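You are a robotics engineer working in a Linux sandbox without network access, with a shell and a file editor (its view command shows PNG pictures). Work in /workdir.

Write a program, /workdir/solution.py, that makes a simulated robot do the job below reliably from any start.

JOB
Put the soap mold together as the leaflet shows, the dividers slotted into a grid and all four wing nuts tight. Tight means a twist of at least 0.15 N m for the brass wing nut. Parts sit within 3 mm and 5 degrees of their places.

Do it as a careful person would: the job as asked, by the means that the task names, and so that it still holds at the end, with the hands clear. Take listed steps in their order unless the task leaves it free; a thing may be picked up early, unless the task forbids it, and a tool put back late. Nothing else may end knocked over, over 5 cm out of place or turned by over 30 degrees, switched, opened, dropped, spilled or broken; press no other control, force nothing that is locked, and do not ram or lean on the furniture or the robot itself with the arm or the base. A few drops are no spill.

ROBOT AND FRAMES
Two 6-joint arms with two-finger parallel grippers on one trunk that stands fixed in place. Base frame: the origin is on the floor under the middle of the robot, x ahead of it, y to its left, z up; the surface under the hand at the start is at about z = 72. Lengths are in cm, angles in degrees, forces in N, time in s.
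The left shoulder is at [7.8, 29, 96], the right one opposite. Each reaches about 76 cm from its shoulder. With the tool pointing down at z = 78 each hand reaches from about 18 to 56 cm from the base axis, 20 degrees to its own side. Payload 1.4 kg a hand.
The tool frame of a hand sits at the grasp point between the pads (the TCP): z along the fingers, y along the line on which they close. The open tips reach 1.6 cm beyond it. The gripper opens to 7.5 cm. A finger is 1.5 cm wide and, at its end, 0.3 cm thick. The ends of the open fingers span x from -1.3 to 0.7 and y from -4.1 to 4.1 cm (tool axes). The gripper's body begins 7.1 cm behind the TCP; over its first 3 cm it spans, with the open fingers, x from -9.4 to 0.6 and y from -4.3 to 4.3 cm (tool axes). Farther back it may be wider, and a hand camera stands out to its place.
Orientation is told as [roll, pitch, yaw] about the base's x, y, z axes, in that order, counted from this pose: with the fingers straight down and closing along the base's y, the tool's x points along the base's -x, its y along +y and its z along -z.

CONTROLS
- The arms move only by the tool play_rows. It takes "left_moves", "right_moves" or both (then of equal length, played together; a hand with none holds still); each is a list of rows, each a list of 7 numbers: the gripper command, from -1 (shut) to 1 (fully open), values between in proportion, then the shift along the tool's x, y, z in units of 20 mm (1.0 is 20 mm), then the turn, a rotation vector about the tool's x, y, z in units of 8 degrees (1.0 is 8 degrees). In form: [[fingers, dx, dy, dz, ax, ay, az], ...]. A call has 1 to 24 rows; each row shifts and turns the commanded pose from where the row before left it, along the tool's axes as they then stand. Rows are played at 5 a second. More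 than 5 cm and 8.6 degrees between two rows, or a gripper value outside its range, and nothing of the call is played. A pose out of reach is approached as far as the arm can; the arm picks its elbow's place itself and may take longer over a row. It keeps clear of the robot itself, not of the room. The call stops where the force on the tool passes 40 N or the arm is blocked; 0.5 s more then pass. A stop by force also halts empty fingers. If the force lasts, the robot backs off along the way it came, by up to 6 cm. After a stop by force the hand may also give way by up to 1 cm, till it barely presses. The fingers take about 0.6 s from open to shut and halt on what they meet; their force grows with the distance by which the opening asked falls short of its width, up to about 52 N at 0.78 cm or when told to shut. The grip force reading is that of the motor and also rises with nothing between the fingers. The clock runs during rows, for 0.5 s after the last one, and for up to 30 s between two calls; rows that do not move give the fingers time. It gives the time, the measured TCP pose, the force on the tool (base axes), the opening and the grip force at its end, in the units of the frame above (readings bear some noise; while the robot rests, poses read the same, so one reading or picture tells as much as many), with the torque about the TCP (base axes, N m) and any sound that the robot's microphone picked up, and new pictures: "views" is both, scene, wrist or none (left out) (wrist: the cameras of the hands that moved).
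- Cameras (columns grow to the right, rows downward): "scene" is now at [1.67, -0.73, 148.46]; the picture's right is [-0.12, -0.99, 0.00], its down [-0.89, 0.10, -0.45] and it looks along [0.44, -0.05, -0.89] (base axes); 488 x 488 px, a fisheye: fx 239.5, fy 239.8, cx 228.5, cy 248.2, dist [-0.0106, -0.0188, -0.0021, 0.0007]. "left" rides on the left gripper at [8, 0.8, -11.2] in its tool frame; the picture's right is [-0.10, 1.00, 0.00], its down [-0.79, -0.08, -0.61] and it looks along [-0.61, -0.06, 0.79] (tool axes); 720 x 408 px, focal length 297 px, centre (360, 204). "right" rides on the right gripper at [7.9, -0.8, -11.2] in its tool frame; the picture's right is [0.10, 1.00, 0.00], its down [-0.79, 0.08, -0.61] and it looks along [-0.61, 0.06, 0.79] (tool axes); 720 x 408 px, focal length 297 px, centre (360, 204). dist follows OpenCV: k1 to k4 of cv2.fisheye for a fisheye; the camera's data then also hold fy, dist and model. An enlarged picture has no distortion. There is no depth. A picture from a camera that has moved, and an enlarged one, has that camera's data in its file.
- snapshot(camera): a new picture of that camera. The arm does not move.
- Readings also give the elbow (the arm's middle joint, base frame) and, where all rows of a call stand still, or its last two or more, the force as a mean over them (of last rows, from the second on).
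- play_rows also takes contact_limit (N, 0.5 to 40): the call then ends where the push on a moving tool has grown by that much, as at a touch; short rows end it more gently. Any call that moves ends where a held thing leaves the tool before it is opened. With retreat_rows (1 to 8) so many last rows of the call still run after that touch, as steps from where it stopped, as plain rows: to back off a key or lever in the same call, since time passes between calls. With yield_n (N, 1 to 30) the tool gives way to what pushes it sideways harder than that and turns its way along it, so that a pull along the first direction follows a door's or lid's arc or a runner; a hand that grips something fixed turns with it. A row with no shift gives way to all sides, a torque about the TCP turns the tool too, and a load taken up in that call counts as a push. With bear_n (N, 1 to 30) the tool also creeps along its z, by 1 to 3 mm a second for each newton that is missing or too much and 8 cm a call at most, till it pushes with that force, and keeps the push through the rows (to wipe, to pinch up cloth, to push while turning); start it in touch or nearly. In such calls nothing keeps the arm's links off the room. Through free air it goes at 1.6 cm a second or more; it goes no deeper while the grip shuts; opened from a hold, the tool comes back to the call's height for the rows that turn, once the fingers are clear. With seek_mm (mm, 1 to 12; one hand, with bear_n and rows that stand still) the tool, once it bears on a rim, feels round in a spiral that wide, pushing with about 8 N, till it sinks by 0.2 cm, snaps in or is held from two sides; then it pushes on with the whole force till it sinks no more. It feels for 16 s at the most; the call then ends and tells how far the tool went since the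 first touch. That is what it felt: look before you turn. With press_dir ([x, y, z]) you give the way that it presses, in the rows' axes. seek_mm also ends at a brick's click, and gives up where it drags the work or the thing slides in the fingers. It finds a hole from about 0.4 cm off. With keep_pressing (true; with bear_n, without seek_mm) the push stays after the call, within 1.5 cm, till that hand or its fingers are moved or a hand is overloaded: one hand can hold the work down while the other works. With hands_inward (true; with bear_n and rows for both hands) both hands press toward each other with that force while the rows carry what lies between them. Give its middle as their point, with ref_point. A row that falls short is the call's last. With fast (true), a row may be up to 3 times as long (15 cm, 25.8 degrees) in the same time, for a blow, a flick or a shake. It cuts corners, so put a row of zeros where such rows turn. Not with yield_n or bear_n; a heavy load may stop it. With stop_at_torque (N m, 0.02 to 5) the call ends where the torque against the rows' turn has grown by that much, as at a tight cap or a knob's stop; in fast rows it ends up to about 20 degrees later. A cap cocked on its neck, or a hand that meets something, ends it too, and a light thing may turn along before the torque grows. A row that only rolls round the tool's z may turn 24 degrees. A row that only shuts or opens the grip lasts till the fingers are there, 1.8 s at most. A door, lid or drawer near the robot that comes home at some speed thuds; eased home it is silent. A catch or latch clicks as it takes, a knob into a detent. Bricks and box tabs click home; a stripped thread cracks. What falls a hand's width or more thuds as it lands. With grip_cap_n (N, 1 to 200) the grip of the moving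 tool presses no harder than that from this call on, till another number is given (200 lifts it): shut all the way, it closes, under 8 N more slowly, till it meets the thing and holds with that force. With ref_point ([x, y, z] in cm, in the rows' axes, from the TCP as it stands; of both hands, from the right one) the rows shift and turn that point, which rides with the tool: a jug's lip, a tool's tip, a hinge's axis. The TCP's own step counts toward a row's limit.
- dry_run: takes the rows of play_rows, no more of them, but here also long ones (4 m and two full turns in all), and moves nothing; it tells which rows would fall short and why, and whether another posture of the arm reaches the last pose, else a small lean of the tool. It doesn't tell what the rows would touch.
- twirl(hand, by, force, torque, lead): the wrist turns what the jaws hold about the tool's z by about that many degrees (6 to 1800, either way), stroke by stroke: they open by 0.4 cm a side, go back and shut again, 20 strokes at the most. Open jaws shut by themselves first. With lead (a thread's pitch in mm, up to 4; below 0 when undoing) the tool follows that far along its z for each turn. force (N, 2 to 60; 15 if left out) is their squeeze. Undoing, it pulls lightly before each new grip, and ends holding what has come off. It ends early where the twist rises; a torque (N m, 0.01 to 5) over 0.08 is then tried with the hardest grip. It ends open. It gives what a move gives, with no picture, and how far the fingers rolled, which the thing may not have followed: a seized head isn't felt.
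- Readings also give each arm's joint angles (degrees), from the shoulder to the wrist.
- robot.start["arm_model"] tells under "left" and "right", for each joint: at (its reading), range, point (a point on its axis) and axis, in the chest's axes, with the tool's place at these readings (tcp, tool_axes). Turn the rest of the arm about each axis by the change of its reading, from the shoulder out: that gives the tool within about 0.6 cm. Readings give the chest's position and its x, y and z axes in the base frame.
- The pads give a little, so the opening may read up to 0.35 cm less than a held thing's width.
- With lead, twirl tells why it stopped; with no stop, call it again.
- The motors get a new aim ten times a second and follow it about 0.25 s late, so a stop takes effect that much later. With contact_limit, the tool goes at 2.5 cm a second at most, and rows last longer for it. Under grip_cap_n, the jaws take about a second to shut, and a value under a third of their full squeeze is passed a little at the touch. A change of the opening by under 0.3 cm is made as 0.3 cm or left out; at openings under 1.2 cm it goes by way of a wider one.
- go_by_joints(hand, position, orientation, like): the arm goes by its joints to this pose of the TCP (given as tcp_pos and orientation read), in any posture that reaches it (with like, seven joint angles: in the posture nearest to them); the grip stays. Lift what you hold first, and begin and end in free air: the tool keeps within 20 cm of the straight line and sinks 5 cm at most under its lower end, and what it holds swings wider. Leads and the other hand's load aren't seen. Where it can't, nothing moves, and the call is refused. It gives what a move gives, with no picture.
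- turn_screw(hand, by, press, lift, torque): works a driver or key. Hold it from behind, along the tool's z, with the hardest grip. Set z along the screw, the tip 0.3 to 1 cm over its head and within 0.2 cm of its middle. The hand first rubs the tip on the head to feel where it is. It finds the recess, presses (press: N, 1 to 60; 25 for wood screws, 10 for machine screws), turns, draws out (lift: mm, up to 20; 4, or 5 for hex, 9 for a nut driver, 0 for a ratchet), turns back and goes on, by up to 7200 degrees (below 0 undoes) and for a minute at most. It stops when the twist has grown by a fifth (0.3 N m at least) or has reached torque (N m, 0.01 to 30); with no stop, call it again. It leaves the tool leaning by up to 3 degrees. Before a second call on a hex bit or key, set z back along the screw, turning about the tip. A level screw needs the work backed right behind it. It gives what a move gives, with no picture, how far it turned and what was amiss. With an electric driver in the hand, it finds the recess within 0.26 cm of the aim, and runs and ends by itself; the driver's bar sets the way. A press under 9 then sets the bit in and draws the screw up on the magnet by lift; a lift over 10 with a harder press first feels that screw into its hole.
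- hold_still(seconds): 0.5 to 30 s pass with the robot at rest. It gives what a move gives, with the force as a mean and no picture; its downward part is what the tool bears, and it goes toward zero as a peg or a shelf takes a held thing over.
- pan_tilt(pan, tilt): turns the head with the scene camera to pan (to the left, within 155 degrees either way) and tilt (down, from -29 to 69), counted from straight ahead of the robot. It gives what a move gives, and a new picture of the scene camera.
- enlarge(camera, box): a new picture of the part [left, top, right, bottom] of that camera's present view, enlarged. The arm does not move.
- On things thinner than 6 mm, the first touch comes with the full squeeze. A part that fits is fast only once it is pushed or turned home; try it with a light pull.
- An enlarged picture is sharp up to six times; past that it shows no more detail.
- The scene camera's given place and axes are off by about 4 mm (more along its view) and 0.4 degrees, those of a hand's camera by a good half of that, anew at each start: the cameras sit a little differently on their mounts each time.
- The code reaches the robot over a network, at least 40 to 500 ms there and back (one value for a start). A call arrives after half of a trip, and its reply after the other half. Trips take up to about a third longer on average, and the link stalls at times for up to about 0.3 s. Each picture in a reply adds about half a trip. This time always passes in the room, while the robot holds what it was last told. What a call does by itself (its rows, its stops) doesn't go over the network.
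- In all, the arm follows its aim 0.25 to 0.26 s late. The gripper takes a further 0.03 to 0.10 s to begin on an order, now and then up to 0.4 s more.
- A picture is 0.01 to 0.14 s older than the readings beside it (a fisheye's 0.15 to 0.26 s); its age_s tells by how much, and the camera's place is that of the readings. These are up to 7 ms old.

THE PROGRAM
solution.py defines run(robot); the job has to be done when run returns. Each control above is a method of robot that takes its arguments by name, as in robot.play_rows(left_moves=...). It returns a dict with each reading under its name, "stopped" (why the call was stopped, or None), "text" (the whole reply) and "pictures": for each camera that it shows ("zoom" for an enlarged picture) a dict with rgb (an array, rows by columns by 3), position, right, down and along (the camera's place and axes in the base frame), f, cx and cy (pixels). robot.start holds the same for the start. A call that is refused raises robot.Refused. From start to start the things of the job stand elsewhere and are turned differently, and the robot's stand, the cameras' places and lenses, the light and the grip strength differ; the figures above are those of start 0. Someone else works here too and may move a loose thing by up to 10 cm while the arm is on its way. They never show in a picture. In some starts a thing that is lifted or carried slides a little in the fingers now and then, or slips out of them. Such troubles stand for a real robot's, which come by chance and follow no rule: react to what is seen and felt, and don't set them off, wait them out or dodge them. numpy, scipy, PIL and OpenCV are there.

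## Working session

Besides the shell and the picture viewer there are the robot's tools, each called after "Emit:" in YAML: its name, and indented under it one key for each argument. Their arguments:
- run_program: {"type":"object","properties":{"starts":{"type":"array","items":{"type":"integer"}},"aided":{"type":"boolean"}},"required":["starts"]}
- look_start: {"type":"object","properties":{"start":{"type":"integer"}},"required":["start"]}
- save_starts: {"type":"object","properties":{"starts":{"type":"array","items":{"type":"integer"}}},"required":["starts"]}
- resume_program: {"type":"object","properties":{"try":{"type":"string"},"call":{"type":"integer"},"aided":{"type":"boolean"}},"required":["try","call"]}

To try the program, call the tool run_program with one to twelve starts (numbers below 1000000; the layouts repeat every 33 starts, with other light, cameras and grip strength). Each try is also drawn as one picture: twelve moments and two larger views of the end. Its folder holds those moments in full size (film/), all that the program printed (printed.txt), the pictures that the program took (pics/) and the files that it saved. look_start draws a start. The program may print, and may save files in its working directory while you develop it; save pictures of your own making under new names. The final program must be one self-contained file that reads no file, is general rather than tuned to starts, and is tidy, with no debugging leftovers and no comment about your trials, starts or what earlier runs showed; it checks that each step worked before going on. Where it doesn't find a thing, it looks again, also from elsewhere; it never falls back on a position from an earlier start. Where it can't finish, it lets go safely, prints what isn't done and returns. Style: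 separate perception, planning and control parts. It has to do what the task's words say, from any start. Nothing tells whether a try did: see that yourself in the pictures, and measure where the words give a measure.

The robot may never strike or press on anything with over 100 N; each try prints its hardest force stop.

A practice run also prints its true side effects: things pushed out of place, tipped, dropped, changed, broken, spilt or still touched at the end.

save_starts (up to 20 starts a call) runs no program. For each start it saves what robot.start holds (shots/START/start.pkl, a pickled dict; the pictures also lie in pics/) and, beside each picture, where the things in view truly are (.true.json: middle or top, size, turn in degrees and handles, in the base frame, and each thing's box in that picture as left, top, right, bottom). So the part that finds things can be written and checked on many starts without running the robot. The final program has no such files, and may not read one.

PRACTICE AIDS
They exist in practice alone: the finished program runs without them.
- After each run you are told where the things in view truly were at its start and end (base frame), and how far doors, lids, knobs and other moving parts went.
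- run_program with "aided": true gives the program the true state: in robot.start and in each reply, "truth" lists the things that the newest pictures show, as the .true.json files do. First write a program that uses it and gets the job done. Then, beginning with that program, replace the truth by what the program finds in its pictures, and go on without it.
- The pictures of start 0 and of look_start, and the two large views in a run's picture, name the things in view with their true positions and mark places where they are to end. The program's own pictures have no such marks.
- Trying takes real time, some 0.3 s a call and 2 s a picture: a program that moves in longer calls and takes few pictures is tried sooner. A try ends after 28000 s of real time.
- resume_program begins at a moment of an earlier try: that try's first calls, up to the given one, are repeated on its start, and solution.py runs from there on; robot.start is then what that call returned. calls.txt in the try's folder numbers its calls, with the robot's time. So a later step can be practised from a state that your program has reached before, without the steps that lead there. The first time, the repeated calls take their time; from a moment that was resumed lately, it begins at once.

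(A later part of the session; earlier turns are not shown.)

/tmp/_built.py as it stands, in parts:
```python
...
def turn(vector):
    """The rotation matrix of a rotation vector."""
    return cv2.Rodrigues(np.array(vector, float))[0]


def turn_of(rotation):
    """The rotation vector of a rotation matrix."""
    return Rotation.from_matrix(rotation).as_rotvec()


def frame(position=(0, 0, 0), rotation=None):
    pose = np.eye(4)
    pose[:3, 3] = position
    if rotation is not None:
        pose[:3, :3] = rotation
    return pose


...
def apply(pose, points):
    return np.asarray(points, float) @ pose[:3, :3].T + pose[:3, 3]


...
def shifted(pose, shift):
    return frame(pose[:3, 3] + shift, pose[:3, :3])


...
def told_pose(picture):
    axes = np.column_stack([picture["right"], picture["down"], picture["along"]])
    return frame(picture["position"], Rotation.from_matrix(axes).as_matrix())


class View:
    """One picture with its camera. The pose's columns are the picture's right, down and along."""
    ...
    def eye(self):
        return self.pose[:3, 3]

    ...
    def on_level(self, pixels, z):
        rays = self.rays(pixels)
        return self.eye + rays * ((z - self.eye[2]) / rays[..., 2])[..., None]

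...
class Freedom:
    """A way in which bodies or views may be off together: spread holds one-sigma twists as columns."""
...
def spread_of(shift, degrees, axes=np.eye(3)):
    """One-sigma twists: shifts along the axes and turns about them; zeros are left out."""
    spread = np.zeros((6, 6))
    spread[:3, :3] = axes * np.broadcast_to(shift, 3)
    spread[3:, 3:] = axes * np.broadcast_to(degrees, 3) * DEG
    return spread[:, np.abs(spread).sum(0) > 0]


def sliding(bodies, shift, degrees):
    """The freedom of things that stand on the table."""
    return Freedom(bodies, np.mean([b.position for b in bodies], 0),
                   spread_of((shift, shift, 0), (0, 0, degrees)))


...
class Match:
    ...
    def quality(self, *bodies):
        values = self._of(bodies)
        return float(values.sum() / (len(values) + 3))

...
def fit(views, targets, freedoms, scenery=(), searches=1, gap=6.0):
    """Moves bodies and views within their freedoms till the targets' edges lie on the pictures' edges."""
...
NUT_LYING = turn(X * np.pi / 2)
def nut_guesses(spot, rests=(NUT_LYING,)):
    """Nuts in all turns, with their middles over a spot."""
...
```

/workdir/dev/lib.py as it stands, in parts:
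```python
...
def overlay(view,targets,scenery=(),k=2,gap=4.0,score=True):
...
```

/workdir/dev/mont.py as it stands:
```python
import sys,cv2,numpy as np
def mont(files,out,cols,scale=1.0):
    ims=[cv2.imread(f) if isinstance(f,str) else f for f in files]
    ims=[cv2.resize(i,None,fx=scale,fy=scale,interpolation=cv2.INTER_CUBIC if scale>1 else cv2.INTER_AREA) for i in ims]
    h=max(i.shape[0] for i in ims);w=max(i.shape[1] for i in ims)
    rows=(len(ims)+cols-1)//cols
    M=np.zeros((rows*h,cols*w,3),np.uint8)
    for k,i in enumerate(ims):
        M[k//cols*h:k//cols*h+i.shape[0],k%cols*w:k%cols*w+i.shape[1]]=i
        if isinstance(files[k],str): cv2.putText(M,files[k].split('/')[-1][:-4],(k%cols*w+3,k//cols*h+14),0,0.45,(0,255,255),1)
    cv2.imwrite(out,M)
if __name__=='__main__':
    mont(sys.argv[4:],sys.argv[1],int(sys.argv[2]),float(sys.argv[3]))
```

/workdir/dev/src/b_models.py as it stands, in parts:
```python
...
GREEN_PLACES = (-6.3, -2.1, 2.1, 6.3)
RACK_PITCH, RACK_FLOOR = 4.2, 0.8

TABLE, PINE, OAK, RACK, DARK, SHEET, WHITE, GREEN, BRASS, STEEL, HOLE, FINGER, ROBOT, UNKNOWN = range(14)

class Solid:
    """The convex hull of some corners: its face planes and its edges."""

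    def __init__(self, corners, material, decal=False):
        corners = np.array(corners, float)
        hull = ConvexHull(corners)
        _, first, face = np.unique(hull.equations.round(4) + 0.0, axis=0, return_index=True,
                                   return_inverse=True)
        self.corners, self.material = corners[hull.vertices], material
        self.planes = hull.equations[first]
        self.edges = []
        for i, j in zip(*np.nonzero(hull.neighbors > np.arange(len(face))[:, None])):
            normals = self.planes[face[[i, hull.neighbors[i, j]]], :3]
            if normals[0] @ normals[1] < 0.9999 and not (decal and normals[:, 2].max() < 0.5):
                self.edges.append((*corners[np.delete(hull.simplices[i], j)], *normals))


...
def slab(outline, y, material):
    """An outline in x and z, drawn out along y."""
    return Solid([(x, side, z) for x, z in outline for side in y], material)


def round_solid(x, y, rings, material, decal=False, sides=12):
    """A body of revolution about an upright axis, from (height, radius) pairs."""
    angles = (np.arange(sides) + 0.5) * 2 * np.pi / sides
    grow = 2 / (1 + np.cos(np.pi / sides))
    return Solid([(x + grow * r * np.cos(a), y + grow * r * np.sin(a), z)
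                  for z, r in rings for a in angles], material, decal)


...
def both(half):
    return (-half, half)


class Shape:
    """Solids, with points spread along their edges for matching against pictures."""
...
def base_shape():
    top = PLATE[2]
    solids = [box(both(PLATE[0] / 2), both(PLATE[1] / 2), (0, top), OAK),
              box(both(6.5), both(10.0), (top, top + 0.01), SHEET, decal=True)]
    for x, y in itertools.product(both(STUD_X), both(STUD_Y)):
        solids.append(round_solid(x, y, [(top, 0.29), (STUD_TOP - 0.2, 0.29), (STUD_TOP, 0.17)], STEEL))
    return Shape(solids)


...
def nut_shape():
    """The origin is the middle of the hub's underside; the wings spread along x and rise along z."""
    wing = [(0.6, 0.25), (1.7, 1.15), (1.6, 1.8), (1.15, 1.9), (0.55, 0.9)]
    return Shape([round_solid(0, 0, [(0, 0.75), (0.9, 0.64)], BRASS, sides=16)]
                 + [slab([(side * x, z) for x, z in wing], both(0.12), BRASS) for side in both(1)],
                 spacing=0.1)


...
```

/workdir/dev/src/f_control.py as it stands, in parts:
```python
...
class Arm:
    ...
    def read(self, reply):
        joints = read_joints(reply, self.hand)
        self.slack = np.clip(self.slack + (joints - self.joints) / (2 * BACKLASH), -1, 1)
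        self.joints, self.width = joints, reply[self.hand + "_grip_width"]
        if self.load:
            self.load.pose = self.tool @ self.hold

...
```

View /tmp/m.png

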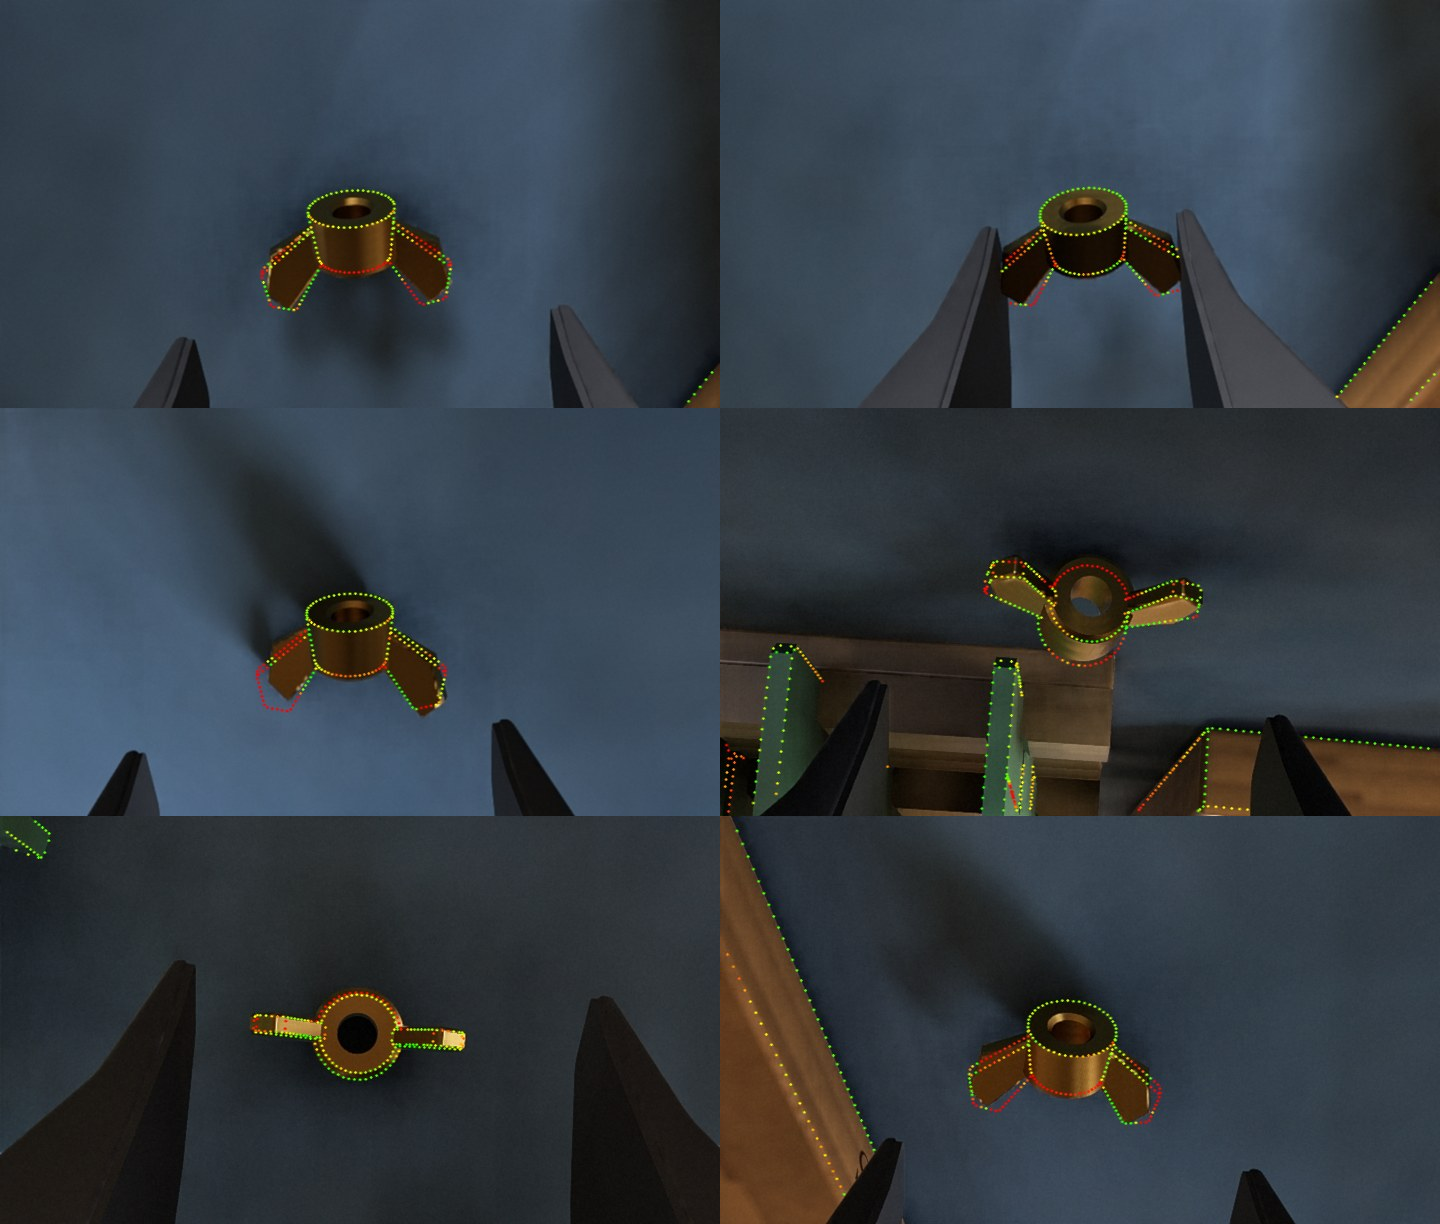

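```bash
cd /workdir/runs/017_start0; python3 - <<'E'
import cv2,numpy as np
fs=['022','030','040','046','064','068']
cs=[(355,250),(365,250),(352,240),(370,200),(358,215),(345,250)]
ims=[]
for f,c in zip(fs,cs):
    i=cv2.imread('pics/%s_zoom.png'%f);i=i[c[1]-85:c[1]+85,c[0]-130:c[0]+130]
    i=(255*(i/255.)**0.6).astype(np.uint8)
    ims.append(cv2.resize(i,None,fx=3,fy=3,interpolation=cv2.INTER_CUBIC))
cv2.imwrite('/tmp/m.png',np.vstack([np.hstack(ims[i:i+2]) for i in range(0,6,2)]))
E
cat pics/022_zoom.json
```

```text
{"position": [35.24, 12.17, 88.89], "right": [0.9496, 0.3135, 0.0084], "down": [0.2486, -0.7688, 0.5891], "along": [0.1912, -0.5572, -0.8081], "f": 947.7, "cx": 383.9, "cy": 427.1, "age_s": 0.094}
```

View /tmp/m.png

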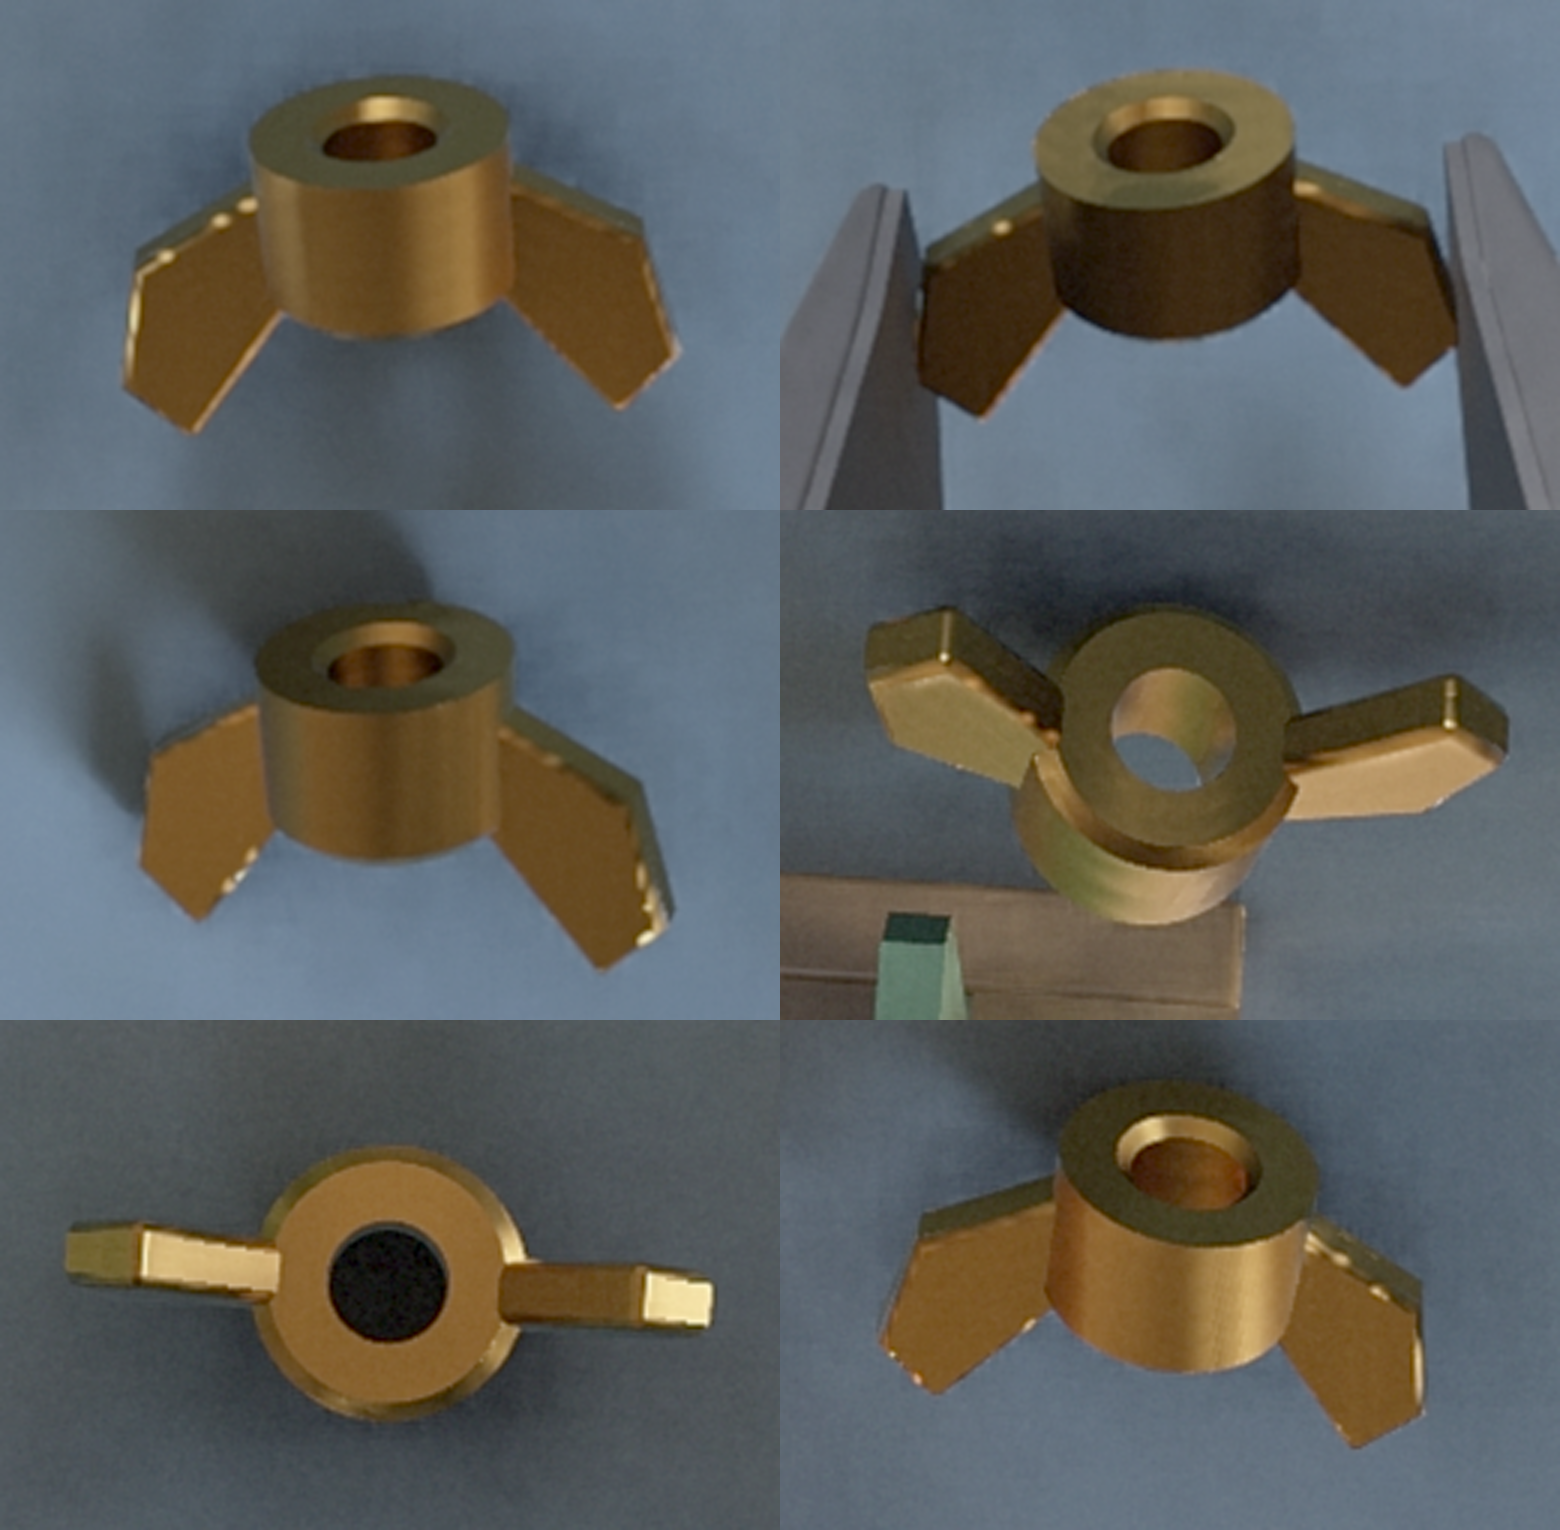

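```bash
cd /workdir; cat dev/lib.py | head -60; python3 - <<'E'
import json,glob
for s in range(20):
    f=glob.glob('shots/%d/pics/*scene*.true.json'%s)
    if not f: continue
    t=json.load(open(f[0]))
    t=t if isinstance(t,list) else t.get('things',t)
    print(s,[(x['centre'][2],x.get('tilt'),x.get('foot_top_z')) for x in t if 'nut' in x['name']])
E
```

```text
import glob,pickle,json,sys,time,os
_src=''.join(open(f).read() for f in sorted(glob.glob('/workdir/dev/src/*.py')))
open('/tmp/_built.py','w').write(_src)
exec(compile(_src,'/tmp/_built.py','exec'))
np.set_printoptions(precision=2,suppress=True,linewidth=200)
KIND={'long mold wall':'long wall','short mold wall':'short wall','dark clamp bar':'bar','long white divider':'white divider','short green divider':'green divider'}
def nut_lying(c,yaw):
    ax=np.array([np.cos(yaw),np.sin(yaw),0]); return frame(np.array([c[0],c[1],72.75])-0.95*ax,np.column_stack([np.cross(Z,ax),Z,ax]))
def truth_bodies(T):
    out=[]
    for t in T:
        c=t['centre'];y=t['yaw']*DEG
        if t['name'] in KIND: out.append(Body(KIND[t['name']],flat(*c,y)))
        elif 'nut' in t['name']: out.append(Body('nut',nut_lying(c,y-np.pi/2)))
        elif 'base' in t['name']: out.append(Body('base',flat(c[0],c[1],72,y+np.pi/2)))
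        elif 'narrow' in t['name']: out.append(Body('white rack',flat(c[0],c[1],72,y+np.pi/2)))
        elif 'wide' in t['name']: out.append(Body('green rack',flat(c[0],c[1],72,y+np.pi/2)))
    return out
def overlay(view,targets,scenery=(),k=2,gap=4.0,score=True):
    im=cv2.resize(view.rgb.astype(np.uint8)[...,::-1],None,fx=k,fy=k,interpolation=cv2.INTER_CUBIC)
    e=Edges(view,targets,scenery,gap)
    if len(e.owner):
        s=e.scores(1).max(1)
        for p,q in zip(e.pixels,s):
            c=tuple(int(v) for v in np.rint(((p+.5)*k-.5)*16))
            cv2.circle(im,c,14 if k>1 else 8,(0,int(255*min(1,q*2)),int(255*min(1,2-2*q))) if score else (255,0,255),-1,cv2.LINE_AA,4)
    return im
sys.path.insert(0,'/workdir/dev')
from mont import mont
def start0():
    L=pickle.load(open('/workdir/runs/008_start0/log.pkl','rb'))
    B=[b for b in truth_bodies(L[0][2]['truth'])]
    return B+[Body('base',flat(55,-2,72)),Body('white rack',flat(49.5,31.6,72,2*DEG)),Body('green rack',flat(46.2,-27.2,72,5*DEG))]

def read_tool(r,h): return frame(r[h+'_tcp_pos'],tool_rotation(r[h+'_orientation']))
def wrist_view(r,h,key=None):
    return View(r['pictures'][key or h],blockers=gripper_bodies(read_tool(r,h),r[h+'_grip_width']))
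def tw(a,b): return twist_between(a,b)*[1,1,1,57.3,57.3,57.3]
def draw_layout(things,title='',k=3.0,extra=()):
    W,H=int(150*k),int(92*k)
    im=np.full((H,W,3),235,np.uint8)
    f=lambda p:np.rint(np.column_stack([(72-p[:,1])*k,(97-p[:,0])*k])*16).astype(np.int32)
    for s in (1,-1):
        for r in (49,61): cv2.circle(im,tuple(int(v) for v in f(np.array([[6,30*s]]))[0]),int(r*k*16),(190,190,190),1,cv2.LINE_AA,4)
    col={'base':(60,110,160),'long wall':(60,170,230),'short wall':(30,140,255),'bar':(40,40,80),'nut':(0,0,255),'white divider':(255,255,255),'green divider':(0,160,0),'leaflet':(200,180,180),'white rack':(150,150,150),'green rack':(150,150,150)}
    for b in things:
        cv2.fillConvexPoly(im,f(footprint(b)),col[b.kind],cv2.LINE_AA,4)
        if b.kind.endswith('wall'):
            p=f(apply(b.pose,[(0,0,0),(0,-2.5,0)]));cv2.line(im,tuple(map(int,p[0])),tuple(map(int,p[1])),(0,0,0),1,cv2.LINE_AA,4)
        if b.kind=='nut':
            p=f(apply(b.pose,[(0,0,0),(0,0,4)]));cv2.line(im,tuple(map(int,p[0])),tuple(map(int,p[1])),(0,0,0),1,cv2.LINE_AA,4)
    for b in extra: cv2.polylines(im,[f(footprint(b))],True,(200,0,200),1,cv2.LINE_AA,4)
    cv2.putText(im,title,(4,14),0,.5,(0,0,0),1,cv2.LINE_AA);cv2.rectangle(im,(0,0),(W-1,H-1),(0,0,0))
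    return im
def layouts():
    return {k:[Body(a,p) for a,p in v] for k,v in pickle.load(open('/workdir/dev/layouts.pkl','rb')).items()}
0 [(72.7, 90, [72.0, 73.5]), (72.7, 90, [72.0, 73.5]), (72.7, 90, [72.0, 73.5]), (72.7, 90, [72.0, 73.5])]
1 [(72.7, 90, [72.0, 73.5]), (72.7, 90, [72.0, 73.5]), (72.7, 90, [72.0, 73.5]), (72.7, 90, [72.0, 73.5])]
2 [(72.7, 90, [72.0, 73.5]), (72.7, 90, [72.0, 73.5]), (72.7, 90, [72.0, 73.5]), (72.7, 90, [72.0, 73.5])]
3 [(72.7, 90, [72.0, 73.5]), (72.7, 90, [72.0, 73.5]), (72.7, 90, [72.0, 73.5]), (72.7, 90, [72.0, 73.5])]
4 [(72.7, 90, [72.0, 73.5]), (72.7, 90, [72.0, 73.5]), (72.7, 90, [72.0, 73.5]), (72.7, 90, [72.0, 73.5])]
5 [(72.7, 90, [72.0, 73.5]), (72.7, 90, [72.0, 73.5]), (72.7, 90, [72.0, 73.5]), (72.7, 90, [72.0, 73.5])]
6 [(72.7, 90, [72.0, 73.5]), (72.7, 90, [72.0, 73.5]), (72.7, 90, [72.0, 73.5]), (72.7, 90, [72.0, 73.5])]
7 [(72.7, 90, [72.0, 73.5]), (72.7, 90, [72.0, 73.5]), (72.7, 90, [72.0, 73.5]), (72.7, 90, [72.0, 73.5])]
8 [(72.7, 90, [72.0, 73.5]), (72.7, 90, [72.0, 73.5]), (72.7, 90, [72.0, 73.5])]
9 [(72.7, 90, [72.0, 73.5]), (72.7, 90, [72.0, 73.5]), (72.7, 90, [72.0, 73.5]), (72.7, 90, [72.0, 73.5])]
10 [(72.7, 90, [72.0, 73.5]), (72.7, 90, [72.0, 73.5]), (72.7, 90, [72.0, 73.5])]
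11 [(72.7, 90, [72.0, 73.5]), (72.7, 90, [72.0, 73.5]), (72.7, 90, [72.0, 73.5]), (72.7, 90, [72.0, 73.5])]
12 [(72.7, 90, [72.0, 73.5]), (72.7, 90, [72.0, 73.5]), (72.7, 90, [72.0, 73.5]), (72.7, 90, [72.0, 73.5])]
13 [(72.7, 90, [72.0, 73.5]), (72.7, 90, [72.0, 73.5]), (72.7, 90, [72.0, 73.5]), (72.7, 90, [72.0, 73.5])]
14 [(72.7, 90, [72.0, 73.5]), (72.7, 90, [72.0, 73.5]), (72.7, 90, [72.0, 73.5]), (72.7, 90, [72.0, 73.5])]
15 [(72.7, 90, [72.0, 73.5]), (72.7, 90, [72.0, 73.5]), (72.7, 90, [72.0, 73.5]), (72.7, 90, [72.0, 73.5])]
16 [(72.7, 90, [72.0, 73.5]), (72.7, 90, [72.0, 73.5]), (72.7, 90, [72.0, 73.5])]
17 [(72.7, 90, [72.0, 73.5]), (72.7, 90, [72.0, 73.5]), (72.7, 90, [72.0, 73.5]), (72.7, 90, [72.0, 73.5])]
18 [(72.7, 90, [72.0, 73.5]), (72.7, 90, [72.0, 73.5]), (72.7, 90, [72.0, 73.5]), (72.7, 90, [72.0, 73.5])]
19 [(72.7, 90, [72.0, 73.5]), (72.7, 90, [72.0, 73.5]), (72.7, 90, [72.0, 73.5])]
```

```bash
cd /workdir; cat > dev/t21.py <<'E'
exec(open('dev/lib.py').read())
def pic(run,n):
    d=json.load(open(f'runs/{run}/pics/{n}.json'));d['rgb']=cv2.imread(f'runs/{run}/pics/{n}.png')[...,::-1].copy();return d
def proj(p,pose,P):
    l=apply(pose,P);return np.array([p['cx'],p['cy']])-.5+p['f']*l[:,:2]/l[:,2:]
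# clicked points (in the 3x crops): wing corners on the face toward the camera
obs=[('022',(225,165),(0,0),dict(R=[(515,192),(642,232),(680,350),(620,408),(500,300)],L=[(255,200),(135,262),(124,385),(190,433),(283,312)],foot=(380,131))),
     ('068',(215,165),(780,1020),dict(R=[(1305,1245),(1418,1310),(1424,1412),(1355,1447),(1280,1340)],L=[(1055,1205),(918,1240),(881,1342),(935,1394),(1048,1312)],foot=(1188,1163))),
     ('040',(222,155),(0,510),dict(R=[(500,730),(628,800),(665,930),(602,970),(495,830)],L=[(260,708),(150,757),(140,865),(200,922),(272,830)],foot=(385,657)))]
P=[pic('017_start0',o[0]+'_zoom') for o in obs]
def model(v):
    a,b,c,d,e,f=v
    W=np.array([(.735,.15,a),(b,.15,c),(1.7,.15,d),(e,.15,1.9),(.7,.15,f)])
    return W,W*(-1,1,1)
def res(x,flip):
    r=[]
    for i,(o,p) in enumerate(zip(obs,P)):
        pose=frame(x[6+6*i:9+6*i],turn(x[9+6*i:12+6*i]))
        A,B=model(x[:6])[::flip]
        px=lambda q:(np.array(q,float)-o[2]+.5)/3-.5+o[1]
        r+=[(proj(p,pose,A)-px(o[3]['R'])).ravel(),(proj(p,pose,B)-px(o[3]['L'])).ravel(),(proj(p,pose,np.zeros((1,3)))-px(o[3]['foot'])).ravel()]
    return np.concatenate(r)
R0=turn(X*.6)@np.column_stack([X,-Z,Y])
x0=np.r_[.2,1.5,.6,1.5,1.3,.95,np.tile(np.r_[0,-3,17,turn_of(R0)],3)]
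s=least_squares(res,x0,args=(1,));print(s.x[:6],np.abs(s.fun).max(),s.fun.std())
for i,p in enumerate(P):
    pose=told_pose(p)@frame(s.x[6+6*i:9+6*i],turn(s.x[9+6*i:12+6*i]));print(pose[:3,3],pose[2,:3])
E
python3 dev/t21.py
```

```text
[0.33 1.5  0.7  1.53 1.33 1.08] 4.360923306361826 1.0886800751764767
[36.91  5.73 73.34] [ 0.    1.   -0.09]
[40.09 -7.9  72.32] [ 0.    1.   -0.03]
[29.64 19.76 72.69] [ 0.33  0.94 -0.01]
```

```bash
cd /workdir; python3 - <<'E'
import re
def sub(f,a,b):
    s=open(f).read(); assert s.count(a)==1,(f,a,s.count(a)); open(f,'w').write(s.replace(a,b))
M='dev/src/b_models.py'
sub(M,'''    """The convex hull of some corners: its face planes and its edges."""

    def __init__(self, corners, material, decal=False):''','''    """The convex hull of some corners: its face planes and its edges.

    A decal is a thin patch that shows only its upper (1) or lower (-1) outline.
    """

    def __init__(self, corners, material, decal=0):''')
sub(M,'not (decal and normals[:, 2].max() < 0.5)','not (decal and (decal * normals[:, 2]).max() < 0.5)')
s=open(M).read().replace('decal=False','decal=0').replace('decal=True','decal=1');open(M,'w').write(s)
sub(M,'''    wing = [(0.6, 0.25), (1.7, 1.15), (1.6, 1.8), (1.15, 1.9), (0.55, 0.9)]
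    return Shape([round_solid(0, 0, [(0, 0.75), (0.9, 0.64)], BRASS, sides=16)]
                 + [slab([(side * x, z) for x, z in wing], both(0.12), BRASS) for side in both(1)],
                 spacing=0.1)''','''    wing = [(0.7, 0.3), (1.5, 0.7), (WING_SPAN / 2, WING_TIP), (1.33, 1.9), (0.62, 1.03)]
    return Shape([round_solid(0, 0, [(0, HUB / 2), (0.95, HUB / 2), (1.07, 0.63)], BRASS, sides=16),
                  round_solid(0, 0, [(1.07, 0.33), (1.08, 0.33)], UNKNOWN, decal=1),
                  round_solid(0, 0, [(-0.01, 0.39), (0, 0.39)], UNKNOWN, decal=-1)]
                 + [slab([(side * x, z) for x, z in wing], both(0.15), BRASS) for side in both(1)],
                 spacing=0.1)''')
sub(M,'RACK_PITCH, RACK_FLOOR = 4.2, 0.8\n','RACK_PITCH, RACK_FLOOR = 4.2, 0.8\nHUB, WING_SPAN, WING_TIP = 1.5, 3.4, 1.53     # a nut: the widths of its hub and wings, the height of the tips\n')
E
cat > dev/t22.py <<'E'
exec(open('dev/lib.py').read())
def pic(run,n):
    d=json.load(open(f'runs/{run}/pics/{n}.json'));d['rgb']=cv2.imread(f'runs/{run}/pics/{n}.png')[...,::-1].copy();return d
ims=[]
cs=[(355,250),(365,250),(352,240),(370,200),(358,215),(345,250)]
for n,c in zip(['022','030','040','046','064','068'],cs):
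    v=View(pic('017_start0',n+'_zoom'))
    z=74.5 if n=='030' else 72.8
    spot=v.on_level(np.array(c,float),z)[:2]
    out=[]
    t=time.time()
    for g in nut_guesses(spot,(NUT_LYING,np.eye(3))):
        b=g[0];b.pose=shifted(b.pose,Z*(z-72.8))
        fr=[sliding(g,.3,15),Freedom([v],v.eye,spread_of((0,0,.5),0))]
        if abs(b.pose[2,2])<.5: fr.append(Freedom(g,b.position,spread_of(0,(0,0,10),b.pose[:3,:3])))
        v.pose=v.told.copy()
        m=fit([v],g,fr,searches=2,gap=5);out.append((m.quality(),b,v.pose))
    out.sort(key=lambda o:-o[0]);q,b,v.pose=out[0]
    print(n,[(round(o[0],2),round(o[1].pose[2,2]),round(np.degrees(np.arcsin(o[1].pose[2,0])))) for o in out[:6]],time.time()-t)
    ims.append(overlay(v,[b],k=3,gap=4)[3*(c[1]-85):3*(c[1]+85),3*(c[0]-130):3*(c[0]+130)])
mont(ims,'/tmp/m.png',3,.7)
E
python3 dev/t22.py
```

```text
022 [(0.57, 0, -3), (0.51, 0, 1), (0.18, 0, 3), (0.15, 1, 0), (0.14, 1, 0), (0.13, 0, -21)] 0.5860540866851807
030 [(0.48, 0, 0), (0.48, 0, 1), (0.19, 1, 0), (0.15, 1, 0), (0.12, 0, -4), (0.12, 0, -8)] 0.5949740409851074
040 [(0.38, 0, 17), (0.35, 0, 15), (0.16, 1, 0), (0.16, 1, 0), (0.14, 1, 0), (0.11, 0, 16)] 0.6065154075622559
046 [(0.43, 0, 1), (0.41, 0, 1), (0.27, 0, -4), (0.15, 0, -5), (0.15, 0, -17), (0.14, 1, 0)] 0.5693888664245605
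064 [(0.5, 1, 0), (0.49, 1, 0), (0.36, 1, 0), (0.32, 1, 0), (0.14, 0, -3), (0.11, 0, -2)] 0.533717155456543
068 [(0.56, 0, -1), (0.56, 0, 0), (0.25, 1, 0), (0.24, 1, 0), (0.14, 1, 0), (0.13, 1, 0)] 0.6012635231018066
```

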